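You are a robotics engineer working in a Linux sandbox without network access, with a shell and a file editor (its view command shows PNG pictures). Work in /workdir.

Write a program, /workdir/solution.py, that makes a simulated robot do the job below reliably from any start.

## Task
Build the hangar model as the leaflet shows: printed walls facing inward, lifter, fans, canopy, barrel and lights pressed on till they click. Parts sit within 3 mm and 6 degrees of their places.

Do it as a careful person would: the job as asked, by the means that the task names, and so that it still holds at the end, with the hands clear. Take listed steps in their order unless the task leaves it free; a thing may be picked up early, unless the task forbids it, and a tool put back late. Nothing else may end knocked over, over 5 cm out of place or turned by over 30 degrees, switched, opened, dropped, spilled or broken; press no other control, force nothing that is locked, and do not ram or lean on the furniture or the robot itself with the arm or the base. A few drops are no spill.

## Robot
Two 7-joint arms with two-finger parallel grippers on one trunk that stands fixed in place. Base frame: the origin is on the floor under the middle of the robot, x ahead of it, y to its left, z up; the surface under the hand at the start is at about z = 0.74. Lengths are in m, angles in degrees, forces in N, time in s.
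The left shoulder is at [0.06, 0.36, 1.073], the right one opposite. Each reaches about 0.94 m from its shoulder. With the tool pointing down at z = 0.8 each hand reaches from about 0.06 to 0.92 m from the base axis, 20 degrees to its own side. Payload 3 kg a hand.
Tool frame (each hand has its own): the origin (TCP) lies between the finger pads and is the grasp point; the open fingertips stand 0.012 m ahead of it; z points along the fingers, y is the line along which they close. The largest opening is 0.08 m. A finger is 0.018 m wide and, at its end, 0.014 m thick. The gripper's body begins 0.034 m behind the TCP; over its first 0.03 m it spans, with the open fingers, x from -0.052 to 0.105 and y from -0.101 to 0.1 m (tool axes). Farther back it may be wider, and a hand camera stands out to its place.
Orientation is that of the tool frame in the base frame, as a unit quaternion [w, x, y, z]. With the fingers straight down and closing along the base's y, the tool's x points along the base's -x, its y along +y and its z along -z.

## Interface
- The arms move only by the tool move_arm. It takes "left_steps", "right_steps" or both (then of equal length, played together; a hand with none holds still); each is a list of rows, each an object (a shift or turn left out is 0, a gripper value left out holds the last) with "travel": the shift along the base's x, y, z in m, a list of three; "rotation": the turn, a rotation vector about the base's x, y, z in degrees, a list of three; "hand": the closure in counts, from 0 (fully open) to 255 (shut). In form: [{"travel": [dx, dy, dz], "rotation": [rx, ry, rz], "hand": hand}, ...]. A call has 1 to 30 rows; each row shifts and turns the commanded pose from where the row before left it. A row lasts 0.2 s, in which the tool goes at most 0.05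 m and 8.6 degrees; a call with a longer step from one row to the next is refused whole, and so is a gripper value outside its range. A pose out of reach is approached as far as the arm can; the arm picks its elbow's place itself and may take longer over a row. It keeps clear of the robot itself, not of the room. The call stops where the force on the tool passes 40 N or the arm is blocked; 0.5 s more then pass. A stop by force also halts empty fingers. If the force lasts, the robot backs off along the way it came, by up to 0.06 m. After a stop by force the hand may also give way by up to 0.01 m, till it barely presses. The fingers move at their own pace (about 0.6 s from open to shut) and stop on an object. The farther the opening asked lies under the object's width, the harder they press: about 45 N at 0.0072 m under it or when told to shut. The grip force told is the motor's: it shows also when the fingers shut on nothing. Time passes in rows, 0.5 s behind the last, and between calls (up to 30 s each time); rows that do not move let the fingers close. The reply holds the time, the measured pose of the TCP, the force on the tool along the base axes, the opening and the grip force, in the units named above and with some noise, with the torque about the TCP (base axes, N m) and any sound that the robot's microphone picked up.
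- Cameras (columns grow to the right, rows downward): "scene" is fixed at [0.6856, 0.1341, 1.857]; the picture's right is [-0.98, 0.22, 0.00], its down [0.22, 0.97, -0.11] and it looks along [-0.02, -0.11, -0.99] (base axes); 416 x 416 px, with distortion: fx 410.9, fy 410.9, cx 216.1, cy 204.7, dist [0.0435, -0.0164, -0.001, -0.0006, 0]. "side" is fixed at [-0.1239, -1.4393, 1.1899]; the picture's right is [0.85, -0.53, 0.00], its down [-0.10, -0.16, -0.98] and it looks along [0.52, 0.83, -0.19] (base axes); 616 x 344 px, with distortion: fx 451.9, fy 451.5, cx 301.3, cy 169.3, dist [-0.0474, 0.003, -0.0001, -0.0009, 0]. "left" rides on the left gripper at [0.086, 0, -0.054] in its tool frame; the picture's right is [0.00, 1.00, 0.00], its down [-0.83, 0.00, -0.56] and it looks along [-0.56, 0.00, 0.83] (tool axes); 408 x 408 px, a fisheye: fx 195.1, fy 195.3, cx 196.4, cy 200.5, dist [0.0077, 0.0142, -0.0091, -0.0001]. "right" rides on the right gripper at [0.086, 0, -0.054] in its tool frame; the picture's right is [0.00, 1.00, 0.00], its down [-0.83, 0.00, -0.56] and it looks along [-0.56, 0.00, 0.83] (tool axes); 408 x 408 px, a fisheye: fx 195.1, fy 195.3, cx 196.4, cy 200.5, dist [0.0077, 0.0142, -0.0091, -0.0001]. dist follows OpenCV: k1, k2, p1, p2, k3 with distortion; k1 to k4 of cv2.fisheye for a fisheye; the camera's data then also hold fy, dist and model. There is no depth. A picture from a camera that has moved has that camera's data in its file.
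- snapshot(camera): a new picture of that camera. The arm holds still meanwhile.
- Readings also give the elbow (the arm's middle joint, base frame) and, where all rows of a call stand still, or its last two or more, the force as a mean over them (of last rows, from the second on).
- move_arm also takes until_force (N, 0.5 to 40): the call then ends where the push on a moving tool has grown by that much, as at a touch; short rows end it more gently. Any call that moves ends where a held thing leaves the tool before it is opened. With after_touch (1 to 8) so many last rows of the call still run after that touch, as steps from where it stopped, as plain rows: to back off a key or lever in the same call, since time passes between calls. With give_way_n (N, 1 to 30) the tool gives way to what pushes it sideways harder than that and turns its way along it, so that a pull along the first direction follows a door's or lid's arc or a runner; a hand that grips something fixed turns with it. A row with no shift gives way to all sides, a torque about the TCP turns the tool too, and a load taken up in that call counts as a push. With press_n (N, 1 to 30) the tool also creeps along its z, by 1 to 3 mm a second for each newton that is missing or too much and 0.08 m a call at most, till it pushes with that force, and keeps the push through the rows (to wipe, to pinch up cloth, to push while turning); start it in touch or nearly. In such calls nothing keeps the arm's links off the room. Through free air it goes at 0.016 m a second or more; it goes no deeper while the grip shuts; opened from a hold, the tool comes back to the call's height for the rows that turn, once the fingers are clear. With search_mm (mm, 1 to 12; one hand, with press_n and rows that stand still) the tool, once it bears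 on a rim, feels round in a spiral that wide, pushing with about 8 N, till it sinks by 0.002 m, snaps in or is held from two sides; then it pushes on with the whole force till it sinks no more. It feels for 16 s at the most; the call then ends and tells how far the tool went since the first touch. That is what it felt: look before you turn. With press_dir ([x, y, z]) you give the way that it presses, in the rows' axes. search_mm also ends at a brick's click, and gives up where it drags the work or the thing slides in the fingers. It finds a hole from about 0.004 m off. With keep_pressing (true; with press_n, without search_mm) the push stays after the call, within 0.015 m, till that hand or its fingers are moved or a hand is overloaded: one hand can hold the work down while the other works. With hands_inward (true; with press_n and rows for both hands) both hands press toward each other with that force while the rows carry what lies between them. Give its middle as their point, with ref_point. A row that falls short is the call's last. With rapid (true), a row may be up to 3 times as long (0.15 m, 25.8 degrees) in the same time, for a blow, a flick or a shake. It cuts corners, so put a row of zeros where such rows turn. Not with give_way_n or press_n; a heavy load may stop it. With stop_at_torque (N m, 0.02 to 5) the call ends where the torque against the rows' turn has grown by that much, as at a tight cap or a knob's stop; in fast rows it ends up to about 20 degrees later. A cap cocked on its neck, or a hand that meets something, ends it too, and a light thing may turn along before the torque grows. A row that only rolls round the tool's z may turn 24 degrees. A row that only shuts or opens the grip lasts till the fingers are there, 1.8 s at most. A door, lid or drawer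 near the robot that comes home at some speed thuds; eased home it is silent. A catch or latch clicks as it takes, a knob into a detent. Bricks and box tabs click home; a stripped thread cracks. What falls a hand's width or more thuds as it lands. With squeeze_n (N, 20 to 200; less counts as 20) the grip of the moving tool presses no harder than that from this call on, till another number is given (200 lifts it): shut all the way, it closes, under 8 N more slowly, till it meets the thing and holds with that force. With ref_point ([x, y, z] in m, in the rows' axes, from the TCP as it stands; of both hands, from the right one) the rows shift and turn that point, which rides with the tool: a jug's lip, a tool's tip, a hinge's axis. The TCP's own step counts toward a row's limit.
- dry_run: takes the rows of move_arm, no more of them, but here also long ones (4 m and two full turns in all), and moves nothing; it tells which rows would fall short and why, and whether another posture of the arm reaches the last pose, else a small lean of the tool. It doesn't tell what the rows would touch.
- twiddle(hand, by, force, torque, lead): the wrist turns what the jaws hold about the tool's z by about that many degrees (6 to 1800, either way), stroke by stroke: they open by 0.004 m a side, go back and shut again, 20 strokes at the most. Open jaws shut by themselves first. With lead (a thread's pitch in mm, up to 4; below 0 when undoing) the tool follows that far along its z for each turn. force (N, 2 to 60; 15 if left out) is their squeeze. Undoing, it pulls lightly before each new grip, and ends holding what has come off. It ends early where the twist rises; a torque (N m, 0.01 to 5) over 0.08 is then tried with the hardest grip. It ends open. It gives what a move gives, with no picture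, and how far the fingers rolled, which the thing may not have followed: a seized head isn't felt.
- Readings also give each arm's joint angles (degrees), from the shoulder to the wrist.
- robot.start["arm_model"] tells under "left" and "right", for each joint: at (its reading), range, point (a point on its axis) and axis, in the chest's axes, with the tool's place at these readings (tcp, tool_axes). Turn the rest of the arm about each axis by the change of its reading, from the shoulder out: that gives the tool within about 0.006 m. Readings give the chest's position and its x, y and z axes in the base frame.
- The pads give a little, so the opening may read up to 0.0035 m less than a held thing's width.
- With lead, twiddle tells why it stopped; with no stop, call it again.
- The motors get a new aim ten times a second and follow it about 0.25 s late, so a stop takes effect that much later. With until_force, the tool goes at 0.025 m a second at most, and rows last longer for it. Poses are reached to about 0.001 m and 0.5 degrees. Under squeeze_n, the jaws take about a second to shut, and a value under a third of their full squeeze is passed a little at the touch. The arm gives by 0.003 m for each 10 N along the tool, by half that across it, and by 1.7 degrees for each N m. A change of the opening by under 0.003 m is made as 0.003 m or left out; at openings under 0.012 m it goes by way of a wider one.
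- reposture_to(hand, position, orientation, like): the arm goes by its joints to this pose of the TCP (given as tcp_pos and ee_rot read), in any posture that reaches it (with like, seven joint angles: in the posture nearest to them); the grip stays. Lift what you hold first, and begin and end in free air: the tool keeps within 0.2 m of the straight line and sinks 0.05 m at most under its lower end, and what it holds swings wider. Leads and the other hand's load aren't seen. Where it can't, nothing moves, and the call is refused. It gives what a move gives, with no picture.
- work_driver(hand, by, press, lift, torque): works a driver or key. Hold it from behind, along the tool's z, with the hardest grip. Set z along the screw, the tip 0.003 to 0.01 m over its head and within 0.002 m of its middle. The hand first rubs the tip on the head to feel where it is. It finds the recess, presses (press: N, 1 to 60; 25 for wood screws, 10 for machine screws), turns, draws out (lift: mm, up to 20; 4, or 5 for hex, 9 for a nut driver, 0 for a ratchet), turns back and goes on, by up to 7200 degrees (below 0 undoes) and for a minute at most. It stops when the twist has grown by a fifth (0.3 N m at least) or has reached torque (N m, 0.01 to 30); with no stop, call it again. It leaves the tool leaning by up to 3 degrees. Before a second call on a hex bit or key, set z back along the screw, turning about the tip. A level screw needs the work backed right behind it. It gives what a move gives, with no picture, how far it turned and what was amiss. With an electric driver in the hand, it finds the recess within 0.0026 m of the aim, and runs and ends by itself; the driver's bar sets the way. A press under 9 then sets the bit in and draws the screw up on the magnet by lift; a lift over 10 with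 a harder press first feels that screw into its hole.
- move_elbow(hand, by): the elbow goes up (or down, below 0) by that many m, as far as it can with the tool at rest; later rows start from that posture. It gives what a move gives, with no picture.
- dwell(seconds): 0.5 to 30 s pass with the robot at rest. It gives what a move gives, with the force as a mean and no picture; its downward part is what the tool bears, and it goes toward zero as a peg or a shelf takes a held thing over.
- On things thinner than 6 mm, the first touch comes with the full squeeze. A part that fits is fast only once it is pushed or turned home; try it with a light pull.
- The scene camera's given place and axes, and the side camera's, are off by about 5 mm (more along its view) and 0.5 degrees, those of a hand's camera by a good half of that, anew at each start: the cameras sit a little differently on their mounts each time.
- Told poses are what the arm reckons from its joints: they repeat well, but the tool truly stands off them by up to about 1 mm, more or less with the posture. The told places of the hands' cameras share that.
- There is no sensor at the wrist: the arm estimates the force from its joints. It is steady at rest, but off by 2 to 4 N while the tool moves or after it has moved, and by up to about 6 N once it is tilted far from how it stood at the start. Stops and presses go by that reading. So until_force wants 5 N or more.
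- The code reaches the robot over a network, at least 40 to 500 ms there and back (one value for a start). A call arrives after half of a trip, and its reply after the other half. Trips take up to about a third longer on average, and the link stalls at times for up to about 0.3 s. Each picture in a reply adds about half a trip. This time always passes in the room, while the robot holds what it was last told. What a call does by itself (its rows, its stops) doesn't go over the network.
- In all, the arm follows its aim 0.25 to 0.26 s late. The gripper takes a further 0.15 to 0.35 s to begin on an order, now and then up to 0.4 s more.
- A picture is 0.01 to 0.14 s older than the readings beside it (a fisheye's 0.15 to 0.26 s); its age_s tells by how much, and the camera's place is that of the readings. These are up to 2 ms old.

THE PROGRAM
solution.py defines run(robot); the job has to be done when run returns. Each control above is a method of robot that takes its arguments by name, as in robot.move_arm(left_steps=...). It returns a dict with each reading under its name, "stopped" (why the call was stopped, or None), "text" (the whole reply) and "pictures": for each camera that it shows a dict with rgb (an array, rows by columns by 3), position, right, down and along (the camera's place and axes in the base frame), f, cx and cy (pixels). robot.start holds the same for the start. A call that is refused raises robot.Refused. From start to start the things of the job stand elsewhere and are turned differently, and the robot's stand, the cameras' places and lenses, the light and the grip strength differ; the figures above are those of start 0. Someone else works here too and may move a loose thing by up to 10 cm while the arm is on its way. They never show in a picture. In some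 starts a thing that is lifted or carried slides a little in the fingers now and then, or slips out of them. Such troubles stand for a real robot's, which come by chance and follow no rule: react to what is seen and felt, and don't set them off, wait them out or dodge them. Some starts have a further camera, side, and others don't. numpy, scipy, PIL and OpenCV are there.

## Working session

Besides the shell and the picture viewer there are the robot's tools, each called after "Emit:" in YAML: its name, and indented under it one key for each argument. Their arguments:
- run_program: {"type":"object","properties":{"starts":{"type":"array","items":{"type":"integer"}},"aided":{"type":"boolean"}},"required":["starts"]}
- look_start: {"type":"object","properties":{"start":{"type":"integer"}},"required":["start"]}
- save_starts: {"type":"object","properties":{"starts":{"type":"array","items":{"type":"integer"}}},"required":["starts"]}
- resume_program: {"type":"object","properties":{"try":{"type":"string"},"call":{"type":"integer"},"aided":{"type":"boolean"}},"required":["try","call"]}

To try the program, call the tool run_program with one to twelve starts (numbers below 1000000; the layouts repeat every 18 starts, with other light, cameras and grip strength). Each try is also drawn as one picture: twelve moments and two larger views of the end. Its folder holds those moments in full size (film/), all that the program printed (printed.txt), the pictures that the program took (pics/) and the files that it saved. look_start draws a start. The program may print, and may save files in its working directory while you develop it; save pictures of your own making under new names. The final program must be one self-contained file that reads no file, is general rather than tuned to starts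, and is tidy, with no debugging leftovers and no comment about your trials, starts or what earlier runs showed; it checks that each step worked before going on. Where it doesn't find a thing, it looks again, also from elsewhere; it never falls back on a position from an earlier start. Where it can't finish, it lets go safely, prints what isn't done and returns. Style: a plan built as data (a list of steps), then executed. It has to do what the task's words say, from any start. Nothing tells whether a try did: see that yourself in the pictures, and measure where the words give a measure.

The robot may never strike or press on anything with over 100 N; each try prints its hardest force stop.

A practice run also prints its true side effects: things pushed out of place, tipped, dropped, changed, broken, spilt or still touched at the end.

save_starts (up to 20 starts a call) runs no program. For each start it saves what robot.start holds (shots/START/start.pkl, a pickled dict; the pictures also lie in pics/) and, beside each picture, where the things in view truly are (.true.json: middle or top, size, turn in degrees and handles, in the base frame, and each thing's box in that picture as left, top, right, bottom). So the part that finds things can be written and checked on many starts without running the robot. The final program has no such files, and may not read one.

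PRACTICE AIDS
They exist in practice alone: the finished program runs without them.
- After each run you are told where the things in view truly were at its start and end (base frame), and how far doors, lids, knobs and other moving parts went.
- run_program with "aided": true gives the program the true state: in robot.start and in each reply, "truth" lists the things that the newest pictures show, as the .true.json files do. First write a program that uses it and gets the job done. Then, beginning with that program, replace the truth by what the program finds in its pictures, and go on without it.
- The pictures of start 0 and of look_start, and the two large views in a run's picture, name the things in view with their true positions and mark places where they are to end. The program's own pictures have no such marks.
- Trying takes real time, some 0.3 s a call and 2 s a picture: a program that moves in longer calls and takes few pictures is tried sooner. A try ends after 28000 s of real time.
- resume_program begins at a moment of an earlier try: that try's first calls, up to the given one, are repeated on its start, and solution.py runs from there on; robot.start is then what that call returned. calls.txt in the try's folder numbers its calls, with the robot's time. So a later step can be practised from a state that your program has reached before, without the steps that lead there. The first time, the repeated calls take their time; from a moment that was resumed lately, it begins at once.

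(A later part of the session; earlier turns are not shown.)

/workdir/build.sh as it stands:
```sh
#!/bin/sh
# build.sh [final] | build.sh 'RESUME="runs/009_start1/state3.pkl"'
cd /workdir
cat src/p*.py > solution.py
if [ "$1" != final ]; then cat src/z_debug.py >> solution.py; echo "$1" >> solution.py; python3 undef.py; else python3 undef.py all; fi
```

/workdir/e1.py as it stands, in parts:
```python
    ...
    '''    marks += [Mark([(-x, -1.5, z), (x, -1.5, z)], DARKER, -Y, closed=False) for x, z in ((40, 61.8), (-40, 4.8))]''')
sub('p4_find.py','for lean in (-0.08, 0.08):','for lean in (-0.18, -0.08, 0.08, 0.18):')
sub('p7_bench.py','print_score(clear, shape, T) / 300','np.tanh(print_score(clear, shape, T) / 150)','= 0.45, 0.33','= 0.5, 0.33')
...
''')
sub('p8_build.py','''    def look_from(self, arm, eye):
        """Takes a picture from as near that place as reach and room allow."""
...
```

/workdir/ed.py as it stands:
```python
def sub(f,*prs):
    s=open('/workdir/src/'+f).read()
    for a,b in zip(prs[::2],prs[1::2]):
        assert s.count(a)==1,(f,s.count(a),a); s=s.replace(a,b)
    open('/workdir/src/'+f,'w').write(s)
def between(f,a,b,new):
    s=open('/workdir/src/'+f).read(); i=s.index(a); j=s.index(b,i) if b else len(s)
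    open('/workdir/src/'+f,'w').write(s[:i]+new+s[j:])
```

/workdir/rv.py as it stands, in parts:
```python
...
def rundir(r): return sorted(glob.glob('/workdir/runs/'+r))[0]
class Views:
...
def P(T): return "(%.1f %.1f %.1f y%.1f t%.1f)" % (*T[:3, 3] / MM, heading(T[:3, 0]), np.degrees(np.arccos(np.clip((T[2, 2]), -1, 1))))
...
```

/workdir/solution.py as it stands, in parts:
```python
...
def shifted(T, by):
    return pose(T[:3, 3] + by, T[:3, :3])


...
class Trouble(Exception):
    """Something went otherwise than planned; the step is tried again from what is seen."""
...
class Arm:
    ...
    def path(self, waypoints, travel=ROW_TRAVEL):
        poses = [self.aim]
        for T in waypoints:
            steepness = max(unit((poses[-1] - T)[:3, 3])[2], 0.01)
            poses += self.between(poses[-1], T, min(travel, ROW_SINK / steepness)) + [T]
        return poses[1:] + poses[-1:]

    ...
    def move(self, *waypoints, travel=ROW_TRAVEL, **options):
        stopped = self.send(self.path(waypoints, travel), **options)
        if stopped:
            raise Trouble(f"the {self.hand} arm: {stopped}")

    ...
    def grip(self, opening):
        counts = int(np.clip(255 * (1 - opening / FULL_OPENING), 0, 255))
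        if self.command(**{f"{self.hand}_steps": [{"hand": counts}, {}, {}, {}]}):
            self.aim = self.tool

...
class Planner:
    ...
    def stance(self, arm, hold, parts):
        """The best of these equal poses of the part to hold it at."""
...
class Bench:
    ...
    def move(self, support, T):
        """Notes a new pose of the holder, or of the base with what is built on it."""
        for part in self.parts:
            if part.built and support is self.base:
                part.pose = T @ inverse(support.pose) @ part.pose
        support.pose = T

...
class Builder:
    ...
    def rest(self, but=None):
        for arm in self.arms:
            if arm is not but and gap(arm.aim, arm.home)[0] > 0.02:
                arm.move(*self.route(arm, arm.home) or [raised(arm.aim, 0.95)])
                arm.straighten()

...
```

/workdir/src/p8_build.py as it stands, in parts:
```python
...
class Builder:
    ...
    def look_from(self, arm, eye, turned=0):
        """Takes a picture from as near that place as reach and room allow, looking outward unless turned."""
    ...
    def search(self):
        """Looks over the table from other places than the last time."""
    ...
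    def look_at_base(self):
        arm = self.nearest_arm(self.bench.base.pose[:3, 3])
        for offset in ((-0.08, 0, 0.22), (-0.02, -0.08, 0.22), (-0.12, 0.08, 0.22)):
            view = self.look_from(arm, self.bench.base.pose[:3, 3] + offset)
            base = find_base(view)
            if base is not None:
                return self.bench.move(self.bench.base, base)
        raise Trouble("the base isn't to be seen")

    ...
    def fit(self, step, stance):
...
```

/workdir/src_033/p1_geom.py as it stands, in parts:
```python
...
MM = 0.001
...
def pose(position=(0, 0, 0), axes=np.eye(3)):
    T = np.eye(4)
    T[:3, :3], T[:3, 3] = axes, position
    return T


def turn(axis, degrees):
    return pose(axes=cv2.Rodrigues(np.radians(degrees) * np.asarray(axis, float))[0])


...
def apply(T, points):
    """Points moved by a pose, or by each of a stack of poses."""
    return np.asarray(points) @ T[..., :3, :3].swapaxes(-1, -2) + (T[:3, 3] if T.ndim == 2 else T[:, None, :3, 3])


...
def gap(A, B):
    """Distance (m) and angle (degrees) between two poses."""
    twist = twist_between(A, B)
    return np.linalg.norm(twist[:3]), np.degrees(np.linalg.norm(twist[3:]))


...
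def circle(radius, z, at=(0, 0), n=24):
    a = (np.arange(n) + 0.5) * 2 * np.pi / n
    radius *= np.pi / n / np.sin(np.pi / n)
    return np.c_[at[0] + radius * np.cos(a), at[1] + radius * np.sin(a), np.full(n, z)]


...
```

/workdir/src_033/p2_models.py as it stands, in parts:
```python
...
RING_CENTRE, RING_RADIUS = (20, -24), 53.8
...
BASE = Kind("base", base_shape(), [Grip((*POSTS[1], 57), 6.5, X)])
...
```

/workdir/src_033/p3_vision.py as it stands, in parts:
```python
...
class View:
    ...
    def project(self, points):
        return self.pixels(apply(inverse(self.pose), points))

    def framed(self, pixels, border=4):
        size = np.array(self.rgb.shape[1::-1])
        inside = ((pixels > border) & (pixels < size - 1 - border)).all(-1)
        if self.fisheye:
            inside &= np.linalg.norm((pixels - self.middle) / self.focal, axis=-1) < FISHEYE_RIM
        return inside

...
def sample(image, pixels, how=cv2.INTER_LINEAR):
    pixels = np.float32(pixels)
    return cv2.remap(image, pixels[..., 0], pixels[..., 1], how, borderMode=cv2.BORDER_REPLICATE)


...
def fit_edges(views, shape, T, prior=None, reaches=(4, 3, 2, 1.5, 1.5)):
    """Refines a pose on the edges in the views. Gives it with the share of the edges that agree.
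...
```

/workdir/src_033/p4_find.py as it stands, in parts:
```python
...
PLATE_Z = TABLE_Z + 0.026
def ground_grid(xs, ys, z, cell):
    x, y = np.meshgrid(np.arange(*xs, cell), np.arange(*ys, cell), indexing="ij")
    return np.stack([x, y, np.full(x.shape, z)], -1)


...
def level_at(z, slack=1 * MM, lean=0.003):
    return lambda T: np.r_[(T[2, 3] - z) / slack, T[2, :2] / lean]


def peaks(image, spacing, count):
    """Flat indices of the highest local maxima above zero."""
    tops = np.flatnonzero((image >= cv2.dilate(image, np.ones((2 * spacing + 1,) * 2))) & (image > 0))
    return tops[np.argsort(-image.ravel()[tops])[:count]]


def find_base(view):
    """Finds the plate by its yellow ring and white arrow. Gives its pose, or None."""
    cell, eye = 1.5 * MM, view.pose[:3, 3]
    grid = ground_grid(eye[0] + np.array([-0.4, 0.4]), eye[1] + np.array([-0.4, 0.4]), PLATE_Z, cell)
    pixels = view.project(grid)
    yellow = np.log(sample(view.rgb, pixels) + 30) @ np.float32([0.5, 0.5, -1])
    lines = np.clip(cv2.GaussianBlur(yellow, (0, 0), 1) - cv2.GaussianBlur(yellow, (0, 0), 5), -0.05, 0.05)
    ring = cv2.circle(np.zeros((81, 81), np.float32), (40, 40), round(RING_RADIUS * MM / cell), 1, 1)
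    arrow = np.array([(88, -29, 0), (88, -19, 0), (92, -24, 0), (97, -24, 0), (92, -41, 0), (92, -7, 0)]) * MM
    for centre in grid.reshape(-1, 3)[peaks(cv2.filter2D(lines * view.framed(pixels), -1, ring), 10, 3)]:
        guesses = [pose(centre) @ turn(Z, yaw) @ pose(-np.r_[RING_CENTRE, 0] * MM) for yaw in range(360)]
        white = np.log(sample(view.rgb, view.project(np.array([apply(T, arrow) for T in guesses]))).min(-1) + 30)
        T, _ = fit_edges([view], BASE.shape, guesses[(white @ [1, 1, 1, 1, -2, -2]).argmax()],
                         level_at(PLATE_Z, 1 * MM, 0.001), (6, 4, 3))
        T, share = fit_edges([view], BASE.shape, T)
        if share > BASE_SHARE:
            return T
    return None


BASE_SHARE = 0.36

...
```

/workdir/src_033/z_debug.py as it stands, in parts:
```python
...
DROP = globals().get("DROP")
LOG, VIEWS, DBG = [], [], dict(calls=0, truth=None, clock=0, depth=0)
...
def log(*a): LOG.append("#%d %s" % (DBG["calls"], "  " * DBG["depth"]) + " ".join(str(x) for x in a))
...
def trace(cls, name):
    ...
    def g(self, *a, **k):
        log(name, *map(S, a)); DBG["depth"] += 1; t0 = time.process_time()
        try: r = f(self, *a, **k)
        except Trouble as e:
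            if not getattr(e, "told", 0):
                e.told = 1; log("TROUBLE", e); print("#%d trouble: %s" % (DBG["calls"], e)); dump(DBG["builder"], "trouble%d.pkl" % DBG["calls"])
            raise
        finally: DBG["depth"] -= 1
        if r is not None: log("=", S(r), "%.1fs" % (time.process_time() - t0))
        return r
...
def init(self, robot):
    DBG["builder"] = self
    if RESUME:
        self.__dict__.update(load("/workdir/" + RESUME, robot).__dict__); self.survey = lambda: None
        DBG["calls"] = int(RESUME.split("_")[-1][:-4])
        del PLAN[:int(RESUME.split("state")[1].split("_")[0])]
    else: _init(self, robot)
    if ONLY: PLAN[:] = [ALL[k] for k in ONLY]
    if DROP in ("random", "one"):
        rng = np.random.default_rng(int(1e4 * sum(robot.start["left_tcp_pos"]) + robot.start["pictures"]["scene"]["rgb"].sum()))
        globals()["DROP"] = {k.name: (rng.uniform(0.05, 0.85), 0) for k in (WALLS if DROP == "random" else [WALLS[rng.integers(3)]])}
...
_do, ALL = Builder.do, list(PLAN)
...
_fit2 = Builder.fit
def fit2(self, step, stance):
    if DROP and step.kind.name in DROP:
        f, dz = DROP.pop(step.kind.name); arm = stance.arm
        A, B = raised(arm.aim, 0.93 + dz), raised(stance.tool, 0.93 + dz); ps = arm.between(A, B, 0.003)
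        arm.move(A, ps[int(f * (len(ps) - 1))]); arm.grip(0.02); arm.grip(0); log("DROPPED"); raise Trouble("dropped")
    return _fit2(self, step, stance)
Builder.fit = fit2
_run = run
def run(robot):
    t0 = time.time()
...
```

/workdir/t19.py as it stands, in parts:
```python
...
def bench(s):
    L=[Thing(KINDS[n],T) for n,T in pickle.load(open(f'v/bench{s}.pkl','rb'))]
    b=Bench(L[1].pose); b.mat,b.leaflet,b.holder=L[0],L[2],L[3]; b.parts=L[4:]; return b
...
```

View /workdir/v/a.png

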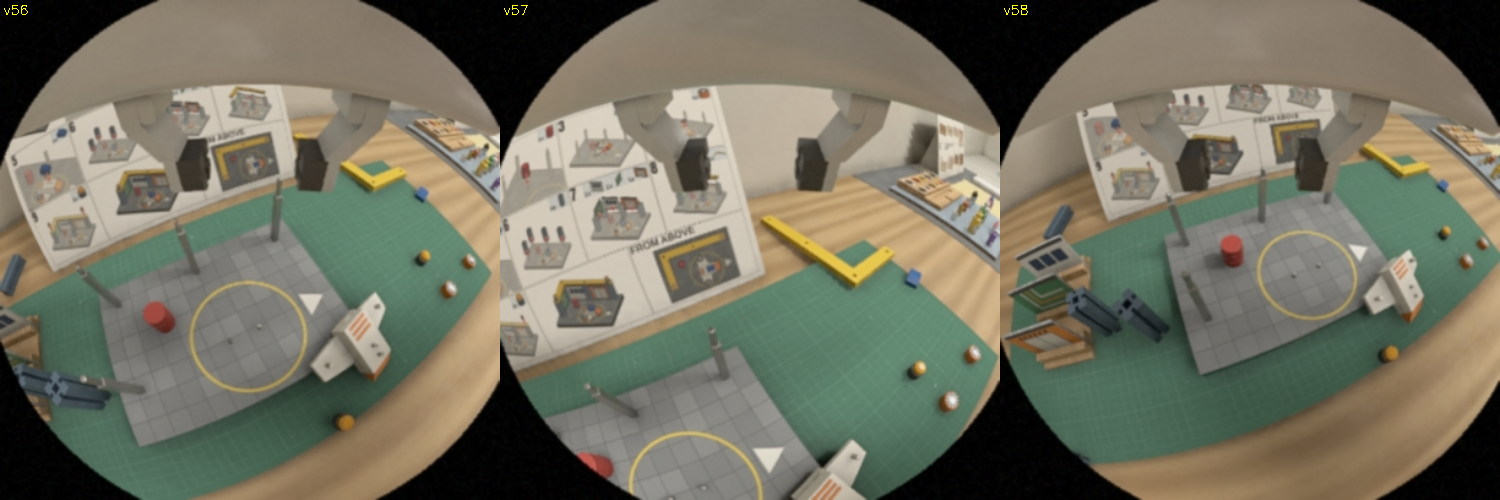

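```bash
cd /workdir && python3 - <<'E'
from ed import *
between('p4_find.py','def find_base(view):','BASE_SHARE = 0.36','''def find_base(view, *guesses):
    """Finds the plate by its yellow ring and white arrow, or near a guess. Gives its pose, or None."""
    cell, eye = 1.5 * MM, view.pose[:3, 3]
    grid = ground_grid(eye[0] + np.array([-0.4, 0.4]), eye[1] + np.array([-0.4, 0.4]), PLATE_Z, cell)
    pixels = view.project(grid)
    yellow = np.log(sample(view.rgb, pixels) + 30) @ np.float32([0.5, 0.5, -1])
    lines = np.clip(cv2.GaussianBlur(yellow, (0, 0), 1) - cv2.GaussianBlur(yellow, (0, 0), 5), -0.05, 0.05)
    ring = cv2.circle(np.zeros((81, 81), np.float32), (40, 40), round(RING_RADIUS * MM / cell), 1, 1)
    arrow = np.array([(88, -29, 0), (88, -19, 0), (92, -24, 0), (97, -24, 0), (92, -41, 0), (92, -7, 0)]) * MM
    for centre in grid.reshape(-1, 3)[peaks(cv2.filter2D(lines * view.framed(pixels), -1, ring), 10, 3)]:
        turns = np.array([pose(centre) @ turn(Z, yaw) @ pose(-np.r_[RING_CENTRE, 0] * MM) for yaw in range(360)])
        white = np.log(sample(view.rgb, view.project(apply(turns, arrow))).min(-1) + 30)
        guesses += tuple(turns[peaks(white @ [1, 1, 1, 1, -2, -2], 8, 3)])
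    rough = [fit_edges([view], BASE.shape, T, level_at(PLATE_Z, 1 * MM, 0.001), (6, 4, 3))[0] for T in guesses]
    T, share = max((fit_edges([view], BASE.shape, T) for T in rough), key=lambda fit: fit[1], default=(None, 0))
    return T if share > BASE_SHARE else None


''')
sub('p8_build.py','''            view = self.look_from(arm, self.bench.base.pose[:3, 3] + offset)
            base = find_base(view)
''','''            base = find_base(self.look_from(arm, self.bench.base.pose[:3, 3] + offset), self.bench.base.pose)
''')
E
cat > t73.py <<'E'
# t73.py RUN... : find_base (no guess) on the first view and on look_at_base-like views
exec(open('rv.py').read())
import sys,time,re
for r in sys.argv[1:]:
    V=Views(r); L=open(rundir(r)+'/log.txt').read()
    ks=[0]+[int(m[1]) for m in re.finditer(r'look_at_base\n(?:.*\n){1,6}?.*look v(\d+)',L)][:4]
    out=[]
    for k in ks:
        if k>=len(V): continue
        t0=time.time(); T=find_base(V[k]); b=[S for kk,S,_ in V.raw[k]['things'] if kk is BASE]
        out.append('v%d %s %.1fs'%(k,None if T is None else ('%.1f/%.1f'%(gap(T,b[0])[0]/MM,gap(T,b[0])[1]) if b else P(T)),time.time()-t0))
    print(r,' | '.join(out))
E
python3 t73.py 034_start108 034_start109 034_start110 034_start111 034_start112 034_start113 034_start114 033_start97 033_start101 033_start107 033_start102 032_start93; python3 - <<'E'
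exec(open('/workdir/rv.py').read())
import re
src=open('/workdir/src/p4_find.py').read()
V=Views('034_start108'); v=V[56]; b=[S for kk,S,_ in V.raw[56]['things'] if kk is BASE][0]
arrow = np.array([(88, -29, 0), (88, -19, 0), (92, -24, 0), (97, -24, 0), (92, -41, 0), (92, -7, 0)]) * MM
c=apply(b,np.r_[RING_CENTRE,0]*MM)
turns = np.array([pose(c) @ turn(Z, yaw) @ pose(-np.r_[RING_CENTRE, 0] * MM) for yaw in range(360)])
w=np.log(sample(v.rgb, v.project(apply(turns, arrow))).min(-1) + 30)@[1,1,1,1,-2,-2]
print([(k,round(w[k],2)) for k in peaks(w,8,3)])
E
```

```text
Traceback (most recent call last):
  File "/workdir/t73.py", line 10, in <module>
    t0=time.time(); T=find_base(V[k]); b=[S for kk,S,_ in V.raw[k]['things'] if kk is BASE]
                      ~~~~~~~~~^^^^^^
  File "/workdir/src/p4_find.py", line 40, in find_base
    guesses += tuple(turns[peaks(white @ [1, 1, 1, 1, -2, -2], 8, 3)])
                           ~~~~~^^^^^^^^^^^^^^^^^^^^^^^^^^^^^^^^^^^^
  File "/workdir/src/p4_find.py", line 25, in peaks
    return tops[np.argsort(-image.ravel()[tops])[:count]]
                            ~~~~~~~~~~~~~^^^^^^
IndexError: index 361 is out of bounds for axis 0 with size 360
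Traceback (most recent call last):
  File "<stdin>", line 9, in <module>
  File "/workdir/src/p4_find.py", line 25, in peaks
    return tops[np.argsort(-image.ravel()[tops])[:count]]
                            ~~~~~~~~~~~~~^^^^^^
IndexError: index 362 is out of bounds for axis 0 with size 360
```

```bash
cd /workdir && python3 - <<'E'
from ed import *
sub('p4_find.py','peaks(white @ [1, 1, 1, 1, -2, -2], 8, 3)','peaks(white[None] @ [1, 1, 1, 1, -2, -2], 8, 3)')
E
python3 t73.py 034_start108 034_start109 034_start110 034_start111 034_start112 034_start113 034_start114 033_start97 033_start101 033_start107 033_start102 032_start93; python3 - <<'E'
exec(open('/workdir/rv.py').read())
V=Views('034_start108'); v=V[56]; b=[S for kk,S,_ in V.raw[56]['things'] if kk is BASE][0]
arrow = np.array([(88, -29, 0), (88, -19, 0), (92, -24, 0), (97, -24, 0), (92, -41, 0), (92, -7, 0)]) * MM
c=apply(b,np.r_[RING_CENTRE,0]*MM)
turns = np.array([pose(c) @ turn(Z, yaw) @ pose(-np.r_[RING_CENTRE, 0] * MM) for yaw in range(360)])
w=np.log(sample(v.rgb, v.project(apply(turns, arrow))).min(-1) + 30)@[1,1,1,1,-2,-2]
print([(k,round(w[k],2)) for k in peaks(w[None],8,3)])
E
```

```text
034_start108 v0 (710.1 66.1 766.3 y-89.9 t0.3) 1.3s | v56 0.6/0.1 1.3s | v59 0.6/0.1 1.3s | v62 0.5/0.1 1.3s | v65 0.5/0.1 1.2s
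034_start109 v0 (659.9 -91.5 770.9 y-90.2 t0.4) 1.3s
034_start110 v0 (658.3 -41.3 765.2 y-90.1 t0.5) 1.3s
034_start111 v0 (712.2 -40.0 768.4 y-90.3 t0.5) 1.3s | v83 1.9/0.2 1.1s
034_start112 v0 (663.2 -38.3 765.7 y-89.8 t0.2) 1.3s | v27 0.4/0.1 1.2s
034_start113 v0 (762.7 9.1 761.6 y-90.0 t0.5) 1.3s | v85 0.7/0.4 1.0s | v166 1.6/0.4 1.3s
034_start114 v0 (714.3 61.8 765.9 y-90.1 t0.2) 1.2s | v42 0.9/0.2 1.3s | v147 1.4/0.1 1.1s
033_start97 v0 (665.1 7.7 766.9 y-90.2 t0.6) 1.2s | v111 0.5/0.2 1.2s | v119 0.5/0.2 1.2s | v124 0.3/0.2 1.2s | v129 0.4/0.1 1.2s
033_start101 v0 (667.2 -42.0 759.1 y-89.9 t0.5) 1.3s | v50 1.6/0.1 1.2s | v138 1.2/0.1 1.2s | v148 0.4/0.2 1.2s | v213 0.3/0.3 1.2s
033_start107 v0 (661.4 6.6 766.5 y-90.2 t0.2) 1.3s | v118 0.7/0.2 1.2s | v124 0.5/0.1 1.3s | v144 0.3/0.2 1.3s | v162 0.7/0.0 1.3s
033_start102 v0 (663.1 -88.9 768.7 y-90.0 t0.4) 1.3s | v120 0.9/0.1 1.1s | v162 0.1/0.2 1.2s | v195 0.5/0.2 1.2s | v228 0.6/0.2 1.2s
032_start93 v0 (713.2 -38.2 765.7 y-90.4 t0.2) 1.3s | v83 1.2/0.2 1.2s | v133 0.7/0.2 1.2s | v137 0.6/0.1 1.1s | v152 0.4/0.1 1.1s
[(np.int64(220), np.float64(3.41)), (np.int64(268), np.float64(2.15)), (np.int64(45), np.float64(1.76))]
```

```bash
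cd /workdir; python3 - <<'E'
import glob,re
n=0
for d in sorted(glob.glob('/workdir/runs/0*_start*')):
    if int(d.split('/')[-1][:3])<13: continue
    try: L=open(d+'/log.txt').read().split('\n')
    except: continue
    step=''; ctx=''; base=None
    for i,l in enumerate(L):
        m=re.search(r'STEP \d+ (\w+)',l)
        if m: step=m[1]
        m=re.match(r'#\d+ +(pick|fit|set_down|insert|slide_in) ',l)
        if m and 'measure' not in l: ctx=m[1]
        m=re.search(r'measure base \(([\d.]+) ([-\d.]+)',l) or re.search(r' base\(([\d.]+) ([-\d.]+)',l) 
        if m: base=(float(m[1]),float(m[2]))
        if 'left the tool' in l and ' . ' in l:
            m=re.search(r'move (\d+) \[([^\]]*)\].*-> \[([^\]]*)\].*row (\d+)',l)
            p=[float(x) for x in m[3].split()]
            print(d[-11:],step,ctx,'row %s/%s'%(m[4],m[1]),'move',[round(float(x)) for x in m[2].split()],'rel base',[round(p[0]-base[0]),round(p[1]-base[1])] if base else '', 'z',round(p[2]))
E
```

```text
015_start21 fan fit row 4/29 move [63, 163, 24] rel base [-49, -172] z 834
015_start22 pillar set_down row 13/24 move [53, 46, -42] rel base [-241, 227] z 824
015_start28 pillar fit row 6/6 move [0, 0, 25] rel base [-134, 282] z 840
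018_start24 pipe fit row 14/20 move [-22, -180, 87] rel base [17, 127] z 930
019_start49 fan fit row 12/30 move [55, 313, 43] rel base [-23, -218] z 834
019_start49 pillar set_down row 11/30 move [89, 312, -125] rel base [-304, -217] z 1004
020_start49 canopy fit row 13/22 move [1, 341, 40] rel base [-24, -134] z 852
022_start55 barrel fit row 6/6 move [0, 0, 25] rel base [40, -350] z 796
022_start64 pipe fit row 13/20 move [-22, -178, 87] rel base [18, 143] z 930
025_start70 fan fit row 9/30 move [45, 331, 26] rel base [-19, -266] z 855
025_start77 rail fit row 6/6 move [0, 0, 25] rel base [81, -180] z 792
027_start64 pipe slide_in row 7/7 move [2, 0, -6] rel base [-2, 274] z 834Traceback (most recent call last):
  File "<stdin>", line 17, in <module>
TypeError: 'NoneType' object is not subscriptable
```

```bash
cd /workdir && cat > t74.py <<'E'
# list real slip-outs in all logs
import glob,re,sys
for d in sorted(glob.glob('/workdir/runs/0*_start*')):
    if int(d.split('/')[-1][:3])<int(sys.argv[1]): continue
    try: L=open(d+'/log.txt').read().split('\n')
    except: continue
    step=''; ctx=''; base=None
    for i,l in enumerate(L):
        m=re.search(r'STEP \d+ (\w+)',l)
        if m: step=m[1]
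        m=re.match(r'#\d+ +(pick|fit|set_down|insert|slide_in) ',l)
        if m and 'measure' not in l: ctx=m[1]
        m=re.search(r'measure base \(([\d.]+) ([-\d.]+)',l) or re.search(r' base\(([\d.]+) ([-\d.]+)',l) 
        if m: base=(float(m[1]),float(m[2]))
        if 'left the tool' in l and ' . ' in l:
            m=re.search(r'move (\d+) \[([^\]]*)\].*-> \[([^\]]*)\].*row (\d+)',l)
            if not m: continue
            p=[float(x) for x in m[3].split()]
            print(d.split('/')[-1],step,ctx,'row %s/%s'%(m[4],m[1]),[round(float(x)) for x in m[2].split()],'rel',[round(p[0]-base[0]),round(p[1]-base[1])] if base else '', 'z',round(p[2]))
E
python3 t74.py 28
```

```text
029_start77 pillar set_down row 13/30 [-91, -325, 116] rel [-178, 218] z 900
029_start77 pipe pick row 4/8 [-11, -31, 87] rel [78, 276] z 929
030_start61 pillar pick row 5/6 [0, 0, 25] rel [-132, 221] z 841
030_start61 door set_down row 25/30 [-26, -20, 42] rel [-281, 16] z 895
030_start61 door set_down row 17/20 [-18, 20, 25] rel [-272, 87] z 804
030_start61 door insert row 16/21 [343, -123, 105] rel [20, -31] z 933
030_start61 door set_down row 10/30 [0, -12, 56] rel [-174, -234] z 835
030_start61 window pick row 5/6 [0, 0, 25] rel [-218, 268] z 778
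030_start64 pillar pick row 6/6 [0, 0, 25] rel  z 841
030_start64 pipe insert row 13/20 [299, -81, 103] rel [-73, 118] z 930
030_start77 door set_down row 5/30 [39, 164, 35] rel [-261, -75] z 843
030_start77 door set_down row 7/30 [11, -143, 53] rel [-264, -119] z 890
030_start77 pipe set_down row 5/26 [9, 11, 25] rel [-262, 138] z 809
031_start83 pillar set_down row 8/30 [-378, -232, 22] rel [116, 260] z 857
031_start83 pillar set_down row 25/30 [-383, -181, 92] rel [-178, 249] z 883
031_start83 pillar set_down row 24/30 [-147, -114, 50] rel [-264, 138] z 897
031_start83 door insert row 3/18 [77, -322, 87] rel [-16, 275] z 908
032_start97 door insert row 24/30 [139, -76, -227] rel [-36, 293] z 960
032_start97 door pick row 6/6 [0, 0, 25] rel [-281, 190] z 778
032_start97 door set_down row 30/30 [-280, -86, -97] rel [-285, 186] z 785
032_start97 door set_down row 30/30 [-279, -90, -97] rel [-284, 184] z 776
033_start101 fan insert row 9/30 [98, 385, 26] rel [-58, -302] z 855
033_start101 pipe set_down row 4/20 [-194, -42, -24] rel [-104, 154] z 851
033_start101 pipe set_down row 20/28 [-73, 359, -330] rel [-217, 38] z 886
033_start101 pipe set_down row 5/30 [40, 16, 54] rel [-330, 25] z 889
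033_start101 pipe set_down row 18/30 [-15, 76, 69] rel [-269, 36] z 892
033_start101 pipe set_down row 14/30 [-300, -265, -26] rel [-157, 153] z 920
033_start102 door slide_in row 8/8 [3, 1, -6] rel [0, 276] z 838
033_start104 pillar insert row 8/22 [345, -335, 113] rel [-192, 148] z 937
033_start97 door insert row 8/18 [76, -322, 88] rel [12, 159] z 931
033_start97 door insert row 24/30 [-24, 131, 313] rel [-132, 298] z 1051
033_start97 door set_down row 6/17 [-37, -40, -14] rel [-74, 218] z 858
033_start97 door insert row 7/30 [262, 153, 100] rel [-251, 128] z 908
034_start108 lifter insert row 16/29 [84, 145, 40] rel [-56, -92] z 856
034_start114 lifter insert row 5/13 [131, 61, 41] rel [-121, -82] z 863
```

```bash
cd /workdir && python3 - <<'E'
from ed import *
sub('z_debug.py','''    if DROP in ("random", "one"):
''','''    if DROP == "others":
        rng = np.random.default_rng(int(1e4 * sum(robot.start["left_tcp_pos"]) + robot.start["pictures"]["scene"]["rgb"].sum()))
        globals()["DROP"] = {int(k): rng.uniform(0.3, 0.85) for k in rng.choice([0, 1, 2, 3, 4, 6, 7, 8, 9, 14, 15, 16], 5, replace=False)}
        print("drops", {k: round(f, 2) for k, f in sorted(DROP.items())})
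    if DROP in ("random", "one"):
''','''def fit2(self, step, stance):
''','''def fit2(self, step, stance):
    k = next(i for i, s in enumerate(ALL) if s is step)
    if DROP and k in DROP:
        f, arm = DROP.pop(k), stance.arm; self.rest(but=arm)
        route = self.route(arm, shifted(stance.tool, Z * (step.lead * MM + 0.022))) or [arm.aim]
        ps = arm.path(route, 0.01); d = np.cumsum([0] + [np.linalg.norm((A - B)[:2, 3]) for A, B in zip(ps, ps[1:])])
        j = int(np.searchsorted(d, f * d[-1])); arm.move(*ps[:j:3], ps[j])
        arm.grip(min(arm.opening + 0.016, 0.08)); arm.grip(0); log("DROPPED"); print("#%d dropped %s" % (DBG["calls"], step.kind.name)); raise Trouble("dropped")
''')
sub('z_debug.py','''e.told = 1; log("TROUBLE", e); print("#%d trouble: %s" % (DBG["calls"], e));''','''e.told = 1; log("TROUBLE", e); DBG.get("said") == str(e) or print("#%d trouble: %s" % (DBG["calls"], str(e)[:90])); DBG["said"] = str(e);''')
E
./build.sh 'DROP="others"'
```

```text
(no output)
```

Emit:
run_program:
  starts: [115,116,117,118,119,120,121]
  aided: true

```text
start 115: the program ran to its end; ended at 2142 s after 884 calls; force stops 1, the hardest at 50 N; side effects: none; picture: runs/035_start115/film.png
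truly, at the start (base frame, m): grooved pillar middle [0.523, 0.389, 0.785], turned -32.0 degrees; grooved pillar middle [0.542, 0.075, 0.785], turned 38.0 degrees; grooved pillar middle [0.605, 0.389, 0.785], turned 34.0 degrees; grooved pillar middle [0.532, 0.23, 0.785], turned 14.0 degrees; door wall panel middle [0.646, 0.285, 0.79], turned -90.0 degrees; pipe wall panel middle [0.698, 0.285, 0.79], turned -90.0 degrees; window wall panel middle [0.75, 0.285, 0.79], turned -90.0 degrees; corner rail middle [0.736, -0.265, 0.755], turned -90.0 degrees; warning light middle [0.653, -0.162, 0.76], turned 177.0 degrees; warning light middle [0.611, -0.221, 0.76], turned 158.0 degrees; lifter hull middle [0.52, -0.205, 0.763], turned 159.0 degrees; cockpit canopy middle [0.703, -0.26, 0.757], turned -90.0 degrees; fuel barrel middle [0.571, -0.476, 0.751], turned -96.0 degrees; lift fan middle [0.61, -0.166, 0.756], turned 155.0 degrees; lift fan middle [0.825, -0.269, 0.746], turned 115.0 degrees; slotted wall holder middle [0.698, 0.285, 0.76], turned -90.0 degrees
truly, at the end (base frame, m): grooved pillar middle [0.724, -0.085, 0.801], turned 180.0 degrees; grooved pillar middle [0.723, 0.105, 0.801], turned -92.0 degrees; grooved pillar middle [0.629, 0.105, 0.801], turned -90.0 degrees; grooved pillar middle [0.723, 0.01, 0.801], turned 2.0 degrees; door wall panel middle [0.724, -0.038, 0.8], turned -90.0 degrees; pipe wall panel middle [0.676, 0.105, 0.8], turned 0.0 degrees; window wall panel middle [0.723, 0.057, 0.8], turned -90.0 degrees; corner rail middle [0.676, 0.01, 0.841], turned -90.0 degrees; warning light middle [0.628, 0.105, 0.856], turned -155.0 degrees; warning light middle [0.724, -0.085, 0.856], turned -179.0 degrees; lifter hull middle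 [0.64, -0.017, 0.779], turned -90.0 degrees; cockpit canopy middle [0.64, -0.022, 0.793], turned -90.0 degrees; fuel barrel middle [0.683, 0.06, 0.781], turned 3.0 degrees; lift fan middle [0.681, 0.0, 0.777], turned -42.0 degrees; lift fan middle [0.599, 0.0, 0.778], turned 114.0 degrees; slotted wall holder middle [0.698, 0.285, 0.76], turned -90.0 degrees
drops {4: 0.68, 6: 0.31, 7: 0.48, 8: 0.84, 9: 0.66}
#299 dropped canopy
#369 dropped pillar
#422 dropped pillar
#481 dropped pillar
#595 dropped pillar
The hangar is built.
calls 884 views 236 clock 2141.5 real 2505 cpu 306

start 116: the program ran to its end; ended at 2205 s after 1014 calls; force stops 0; side effects: none; picture: runs/035_start116/film.png
truly, at the start (base frame, m): grooved pillar middle [0.825, 0.3, 0.775], turned -3.0 degrees; grooved pillar middle [0.518, 0.287, 0.785], turned 163.0 degrees; grooved pillar middle [0.742, 0.363, 0.785], turned -8.0 degrees; grooved pillar middle [0.461, 0.342, 0.751], turned 160.0 degrees; door wall panel middle [0.646, 0.285, 0.79], turned -90.0 degrees; pipe wall panel middle [0.698, 0.285, 0.79], turned -90.0 degrees; window wall panel middle [0.75, 0.285, 0.79], turned -90.0 degrees; corner rail middle [0.736, -0.265, 0.755], turned -90.0 degrees; warning light middle [0.561, -0.341, 0.76], turned 21.0 degrees; warning light middle [0.629, -0.387, 0.76], turned -135.0 degrees; lifter hull middle [0.519, -0.22, 0.763], turned 98.0 degrees; cockpit canopy middle [0.506, -0.026, 0.754], turned 131.0 degrees; fuel barrel middle [0.645, -0.237, 0.761], turned 35.0 degrees; lift fan middle [0.824, -0.34, 0.746], turned 97.0 degrees; lift fan middle [0.592, -0.14, 0.756], turned -6.0 degrees; slotted wall holder middle [0.698, 0.285, 0.76], turned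 -90.0 degrees
truly, at the end (base frame, m): grooved pillar middle [0.723, 0.009, 0.801], turned -1.0 degrees; grooved pillar middle [0.628, 0.104, 0.801], turned 180.0 degrees; grooved pillar middle [0.723, 0.104, 0.801], turned -91.0 degrees; grooved pillar middle [0.723, -0.086, 0.801], turned -1.0 degrees; door wall panel middle [0.723, -0.038, 0.8], turned -90.0 degrees; pipe wall panel middle [0.676, 0.104, 0.8], turned 0.0 degrees; window wall panel middle [0.723, 0.056, 0.8], turned -90.0 degrees; corner rail middle [0.676, 0.01, 0.841], turned -90.0 degrees; warning light middle [0.628, 0.105, 0.856], turned 76.0 degrees; warning light middle [0.723, -0.086, 0.856], turned -109.0 degrees; lifter hull middle [0.639, -0.018, 0.779], turned -90.0 degrees; cockpit canopy middle [0.639, -0.022, 0.793], turned -90.0 degrees; fuel barrel middle [0.683, 0.059, 0.781], turned -61.0 degrees; lift fan middle [0.598, 0.0, 0.778], turned 34.0 degrees; lift fan middle [0.68, 0.0, 0.778], turned 77.0 degrees; slotted wall holder middle [0.699, 0.286, 0.76], turned -90.0 degrees
drops {0: 0.85, 1: 0.43, 3: 0.37, 4: 0.34, 16: 0.6}
#101 dropped barrel
#159 dropped lifter
#275 dropped fan
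#342 dropped canopy
#444 trouble: the canopy doesn't sit in its place
#482 trouble: the canopy isn't where it was
#973 dropped light
The hangar is built.
calls 1014 views 260 clock 2205.0 real 2553 cpu 359

start 117: the program ran to its end; ended at 2109 s after 904 calls; force stops 1, the hardest at 40 N; side effects: none; picture: runs/035_start117/film.png
truly, at the start (base frame, m): grooved pillar middle [0.603, 0.256, 0.785], turned -88.0 degrees; grooved pillar middle [0.686, 0.409, 0.785], turned -93.0 degrees; grooved pillar middle [0.579, 0.123, 0.785], turned -161.0 degrees; grooved pillar middle [0.593, 0.212, 0.785], turned -24.0 degrees; door wall panel middle [0.696, 0.335, 0.79], turned -90.0 degrees; pipe wall panel middle [0.748, 0.335, 0.79], turned -90.0 degrees; window wall panel middle [0.8, 0.335, 0.79], turned -90.0 degrees; corner rail middle [0.867, -0.352, 0.751], turned 41.0 degrees; warning light middle [0.601, -0.334, 0.76], turned -60.0 degrees; warning light middle [0.648, -0.321, 0.76], turned 17.0 degrees; lifter hull middle [0.635, -0.219, 0.763], turned 151.0 degrees; cockpit canopy middle [0.83, -0.202, 0.757], turned -131.0 degrees; fuel barrel middle [0.713, -0.452, 0.751], turned -93.0 degrees; lift fan middle [0.586, -0.026, 0.756], turned -41.0 degrees; lift fan middle [0.615, -0.093, 0.756], turned -2.0 degrees; slotted wall holder middle [0.748, 0.335, 0.76], turned -90.0 degrees
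truly, at the end (base frame, m): grooved pillar middle [0.773, 0.155, 0.801], turned -1.0 degrees; grooved pillar middle [0.773, -0.035, 0.801], turned -180.0 degrees; grooved pillar middle [0.679, 0.155, 0.801], turned 180.0 degrees; grooved pillar middle [0.773, 0.06, 0.801], turned 0.0 degrees; door wall panel middle [0.773, 0.012, 0.8], turned -90.0 degrees; pipe wall panel middle [0.726, 0.155, 0.8], turned 0.0 degrees; window wall panel middle [0.773, 0.107, 0.8], turned -90.0 degrees; corner rail middle [0.725, 0.061, 0.841], turned -90.0 degrees; warning light middle [0.773, -0.035, 0.856], turned -23.0 degrees; warning light middle [0.678, 0.155, 0.856], turned -121.0 degrees; lifter hull middle [0.689, 0.033, 0.779], turned -90.0 degrees; cockpit canopy middle [0.689, 0.028, 0.793], turned -90.0 degrees; fuel barrel middle [0.733, 0.11, 0.781], turned -156.0 degrees; lift fan middle [0.648, 0.05, 0.778], turned 85.0 degrees; lift fan middle [0.73, 0.05, 0.778], turned -126.0 degrees; slotted wall holder middle [0.748, 0.335, 0.76], turned -90.0 degrees
drops {0: 0.48, 2: 0.63, 3: 0.76, 15: 0.81, 16: 0.62}
#158 dropped barrel
#174 trouble: the barrel isn't where it was
#279 dropped fan
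#400 dropped fan
#770 dropped light
#863 dropped light
The hangar is built.
calls 904 views 241 clock 2108.8 real 2358 cpu 352

start 118: the program ran to its end; ended at 2978 s after 1146 calls; force stops 1, the hardest at 46 N; side effects: none; picture: runs/035_start118/film.png
truly, at the start (base frame, m): grooved pillar middle [0.588, 0.287, 0.785], turned -63.0 degrees; grooved pillar middle [0.544, -0.007, 0.785], turned -31.0 degrees; grooved pillar middle [0.53, 0.191, 0.785], turned -84.0 degrees; grooved pillar middle [0.54, -0.056, 0.785], turned -85.0 degrees; door wall panel middle [0.646, 0.185, 0.79], turned -90.0 degrees; pipe wall panel middle [0.698, 0.185, 0.79], turned -90.0 degrees; window wall panel middle [0.75, 0.185, 0.79], turned -90.0 degrees; corner rail middle [0.736, -0.365, 0.755], turned -90.0 degrees; warning light middle [0.735, -0.501, 0.748], turned -7.0 degrees; warning light middle [0.611, -0.395, 0.76], turned 171.0 degrees; lifter hull middle [0.573, -0.292, 0.763], turned -100.0 degrees; cockpit canopy middle [0.625, -0.507, 0.753], turned -90.0 degrees; fuel barrel middle [0.862, -0.44, 0.751], turned -54.0 degrees; lift fan middle [0.548, -0.196, 0.756], turned 44.0 degrees; lift fan middle [0.618, -0.45, 0.756], turned -90.0 degrees; slotted wall holder middle [0.698, 0.185, 0.76], turned -90.0 degrees
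truly, at the end (base frame, m): grooved pillar middle [0.629, 0.005, 0.801], turned -90.0 degrees; grooved pillar middle [0.723, -0.09, 0.801], turned -180.0 degrees; grooved pillar middle [0.723, -0.184, 0.801], turned 1.0 degrees; grooved pillar middle [0.723, 0.005, 0.801], turned -92.0 degrees; door wall panel middle [0.723, -0.137, 0.8], turned -90.0 degrees; pipe wall panel middle [0.676, 0.005, 0.8], turned 0.0 degrees; window wall panel middle [0.723, -0.043, 0.8], turned -90.0 degrees; corner rail middle [0.675, -0.09, 0.841], turned -90.0 degrees; warning light middle [0.628, 0.006, 0.856], turned -155.0 degrees; warning light middle [0.723, -0.184, 0.856], turned -175.0 degrees; lifter hull middle [0.639, -0.117, 0.779], turned -90.0 degrees; cockpit canopy middle [0.639, -0.121, 0.793], turned -90.0 degrees; fuel barrel middle [0.683, -0.039, 0.781], turned 9.0 degrees; lift fan middle [0.598, -0.099, 0.778], turned 23.0 degrees; lift fan middle [0.68, -0.099, 0.778], turned 99.0 degrees
drops {1: 0.55, 6: 0.31, 7: 0.68, 9: 0.77, 16: 0.48}
#163 dropped lifter
#356 dropped pillar
#367 trouble: the pillar isn't where it was
#421 dropped pillar
#634 dropped pillar
#695 trouble: the right arm: stopped in row 16 (right hand): the held thing left the tool; the commanded
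#927 trouble: the right arm: stopped in row 8 (right hand): the held thing left the tool; the commanded 
#983 dropped light
The hangar is built.
calls 1146 views 304 clock 2978.1 real 3234 cpu 459

start 119: the program ran to its end; ended at 3148 s after 1267 calls; force stops 0; side effects: none; picture: runs/035_start119/film.png
truly, at the start (base frame, m): grooved pillar middle [0.862, 0.193, 0.751], turned 169.0 degrees; grooved pillar middle [0.527, 0.115, 0.785], turned -6.0 degrees; grooved pillar middle [0.621, 0.343, 0.785], turned 178.0 degrees; grooved pillar middle [0.528, 0.013, 0.785], turned -99.0 degrees; door wall panel middle [0.646, 0.235, 0.79], turned -90.0 degrees; pipe wall panel middle [0.698, 0.235, 0.79], turned -90.0 degrees; window wall panel middle [0.75, 0.235, 0.79], turned -90.0 degrees; corner rail middle [0.761, -0.493, 0.75], turned -45.0 degrees; warning light middle [0.561, -0.206, 0.76], turned -70.0 degrees; warning light middle [0.631, -0.296, 0.76], turned -95.0 degrees; lifter hull middle [0.506, -0.104, 0.762], turned 14.0 degrees; cockpit canopy middle [0.614, -0.252, 0.757], turned 72.0 degrees; fuel barrel middle [0.636, -0.204, 0.761], turned 63.0 degrees; lift fan middle [0.782, -0.34, 0.756], turned -77.0 degrees; lift fan middle [0.583, -0.435, 0.756], turned 60.0 degrees; slotted wall holder middle [0.698, 0.235, 0.76], turned -90.0 degrees
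truly, at the end (base frame, m): grooved pillar middle [0.723, -0.135, 0.801], turned -89.0 degrees; grooved pillar middle [0.723, -0.04, 0.801], turned -89.0 degrees; grooved pillar middle [0.628, 0.054, 0.801], turned -180.0 degrees; grooved pillar middle [0.723, 0.055, 0.801], turned -94.0 degrees; door wall panel middle [0.723, -0.088, 0.8], turned -90.0 degrees; pipe wall panel middle [0.676, 0.055, 0.8], turned 1.0 degrees; window wall panel middle [0.723, 0.007, 0.8], turned -90.0 degrees; corner rail middle [0.717, -0.143, 0.787], turned -69.0 degrees; warning light middle [0.561, -0.206, 0.76], turned -70.0 degrees; warning light middle [0.631, -0.296, 0.76], turned -95.0 degrees; lifter hull middle [0.639, -0.067, 0.779], turned -90.0 degrees; cockpit canopy middle [0.639, -0.072, 0.793], turned -90.0 degrees; fuel barrel middle [0.683, 0.01, 0.782], turned 159.0 degrees; lift fan middle [0.598, -0.05, 0.778], turned -66.0 degrees; lift fan middle [0.68, -0.05, 0.777], turned -21.0 degrees; slotted wall holder middle [0.698, 0.235, 0.76], turned -90.0 degrees
drops {0: 0.36, 1: 0.47, 2: 0.59, 8: 0.4, 14: 0.77}
#99 dropped barrel
#143 trouble: the barrel isn't where it was
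#238 dropped lifter
#302 dropped fan
#502 dropped pillar
#842 dropped rail
#853 trouble: the rail isn't where it was
#1018 trouble: there is no way to take the rail
#1045 trouble: the rail isn't where it was
#1056 trouble: there is no way to take the rail
#1158 trouble: the rail isn't where it was
#1199 trouble: there is no way to take the rail
Not done: the rail isn't fitted; the light isn't fitted; the light isn't fitted; there is no way to take the rail
calls 1267 views 378 clock 3148.4 real 3592 cpu 932

start 120: the program ran to its end; ended at 3528 s after 1584 calls; force stops 0; side effects: none; picture: runs/035_start120/film.png
truly, at the start (base frame, m): grooved pillar middle [0.528, 0.022, 0.785], turned -38.0 degrees; grooved pillar middle [0.682, 0.299, 0.785], turned 76.0 degrees; grooved pillar middle [0.54, -0.112, 0.785], turned 171.0 degrees; grooved pillar middle [0.562, 0.362, 0.751], turned 19.0 degrees; door wall panel middle [0.646, 0.185, 0.79], turned -90.0 degrees; pipe wall panel middle [0.698, 0.185, 0.79], turned -90.0 degrees; window wall panel middle [0.75, 0.185, 0.79], turned -90.0 degrees; corner rail middle [0.736, -0.365, 0.755], turned -90.0 degrees; warning light middle [0.502, -0.086, 0.75], turned 41.0 degrees; warning light middle [0.662, -0.541, 0.748], turned -73.0 degrees; lifter hull middle [0.578, -0.302, 0.763], turned -90.0 degrees; cockpit canopy middle [0.549, -0.223, 0.757], turned -36.0 degrees; fuel barrel middle [0.748, -0.528, 0.751], turned -94.0 degrees; lift fan middle [0.589, -0.366, 0.756], turned 77.0 degrees; lift fan middle [0.591, -0.486, 0.756], turned 131.0 degrees; slotted wall holder middle [0.698, 0.185, 0.76], turned -90.0 degrees
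truly, at the end (base frame, m): grooved pillar middle [0.628, 0.005, 0.801], turned -1.0 degrees; grooved pillar middle [0.723, -0.09, 0.801], turned -88.0 degrees; grooved pillar middle [0.723, 0.005, 0.801], turned 179.0 degrees; grooved pillar middle [0.724, -0.185, 0.801], turned 180.0 degrees; door wall panel middle [0.724, -0.138, 0.8], turned -90.0 degrees; pipe wall panel middle [0.676, 0.005, 0.8], turned 0.0 degrees; window wall panel middle [0.723, -0.042, 0.8], turned -90.0 degrees; corner rail middle [0.728, -0.193, 0.777], turned -69.0 degrees; warning light middle [0.502, -0.086, 0.75], turned 41.0 degrees; warning light middle [0.662, -0.541, 0.748], turned -73.0 degrees; lifter hull middle [0.639, -0.117, 0.779], turned -90.0 degrees; cockpit canopy middle [0.639, -0.122, 0.793], turned -90.0 degrees; fuel barrel middle [0.683, -0.04, 0.781], turned 0.0 degrees; lift fan middle [0.598, -0.1, 0.778], turned 94.0 degrees; lift fan middle [0.68, -0.1, 0.778], turned -33.0 degrees
drops {0: 0.66, 1: 0.59, 7: 0.43, 14: 0.65, 16: 0.34}
#156 dropped barrel
#207 trouble: the lifter isn't where it was
#238 dropped lifter
#452 dropped pillar
#757 dropped rail
#768 trouble: the rail isn't where it was
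#967 trouble: there is no way to take the rail
#978 trouble: the rail isn't where it was
Not done: the rail isn't fitted; the light isn't fitted; the light isn't fitted; no rail is to be seen
calls 1584 views 529 clock 3527.6 real 3501 cpu 677

start 121: the program ran to its end; ended at 4741 s after 1667 calls; force stops 0; side effects: none; picture: runs/035_start121/film.png
truly, at the start (base frame, m): grooved pillar middle [0.561, 0.15, 0.751], turned -100.0 degrees; grooved pillar middle [0.739, 0.171, 0.785], turned -99.0 degrees; grooved pillar middle [0.907, 0.359, 0.785], turned 150.0 degrees; grooved pillar middle [0.675, 0.285, 0.785], turned 30.0 degrees; door wall panel middle [0.746, 0.285, 0.79], turned -90.0 degrees; pipe wall panel middle [0.798, 0.285, 0.79], turned -90.0 degrees; window wall panel middle [0.85, 0.285, 0.79], turned -90.0 degrees; corner rail middle [0.836, -0.265, 0.755], turned -90.0 degrees; warning light middle [0.751, -0.137, 0.76], turned -44.0 degrees; warning light middle [0.684, -0.375, 0.76], turned 107.0 degrees; lifter hull middle [0.618, -0.203, 0.763], turned 3.0 degrees; cockpit canopy middle [0.736, -0.364, 0.757], turned 1.0 degrees; fuel barrel middle [0.803, -0.34, 0.765], turned -90.0 degrees; lift fan middle [0.636, -0.03, 0.756], turned -14.0 degrees; lift fan middle [0.72, -0.314, 0.756], turned 22.0 degrees; slotted wall holder middle [0.798, 0.285, 0.76], turned -90.0 degrees
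truly, at the end (base frame, m): grooved pillar middle [0.785, 0.014, 0.801], turned 179.0 degrees; grooved pillar middle [0.785, -0.081, 0.801], turned -89.0 degrees; grooved pillar middle [0.785, 0.109, 0.801], turned 90.0 degrees; grooved pillar middle [0.69, 0.108, 0.801], turned 0.0 degrees; door wall panel middle [0.784, -0.033, 0.8], turned -90.0 degrees; pipe wall panel middle [0.737, 0.109, 0.8], turned 0.0 degrees; window wall panel middle [0.785, 0.061, 0.8], turned -90.0 degrees; corner rail middle [0.795, -0.046, 0.774], turned -58.0 degrees; warning light middle [0.751, -0.137, 0.76], turned -44.0 degrees; warning light middle [0.684, -0.375, 0.76], turned 107.0 degrees; lifter hull middle [0.701, -0.014, 0.779], turned -90.0 degrees; cockpit canopy middle [0.701, -0.018, 0.793], turned -90.0 degrees; fuel barrel middle [0.745, 0.064, 0.781], turned -95.0 degrees; lift fan middle [0.742, 0.004, 0.778], turned -160.0 degrees; lift fan middle [0.66, 0.004, 0.778], turned -39.0 degrees
drops {2: 0.47, 7: 0.49, 9: 0.64, 14: 0.79, 16: 0.63}
#204 dropped fan
#516 dropped pillar
#600 trouble: the left arm: stopped in row 28 (left hand): the held thing left the tool; the commanded p
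#710 dropped pillar
#723 trouble: the pillar isn't where it was
#937 dropped rail
#964 trouble: the rail isn't where it was
#1007 trouble: there is no way to take the rail
#1036 trouble: the rail isn't where it was
#1075 trouble: there is no way to take the rail
#1088 trouble: the rail isn't where it was
#1288 trouble: there is no way to take the rail
#1327 trouble: the rail isn't where it was
#1626 trouble: there is no way to take the rail
Not done: the rail isn't fitted; the light isn't fitted; the light isn't fitted; there is no way to take the rail
calls 1667 views 546 clock 4740.4 real 4841 cpu 1232
```

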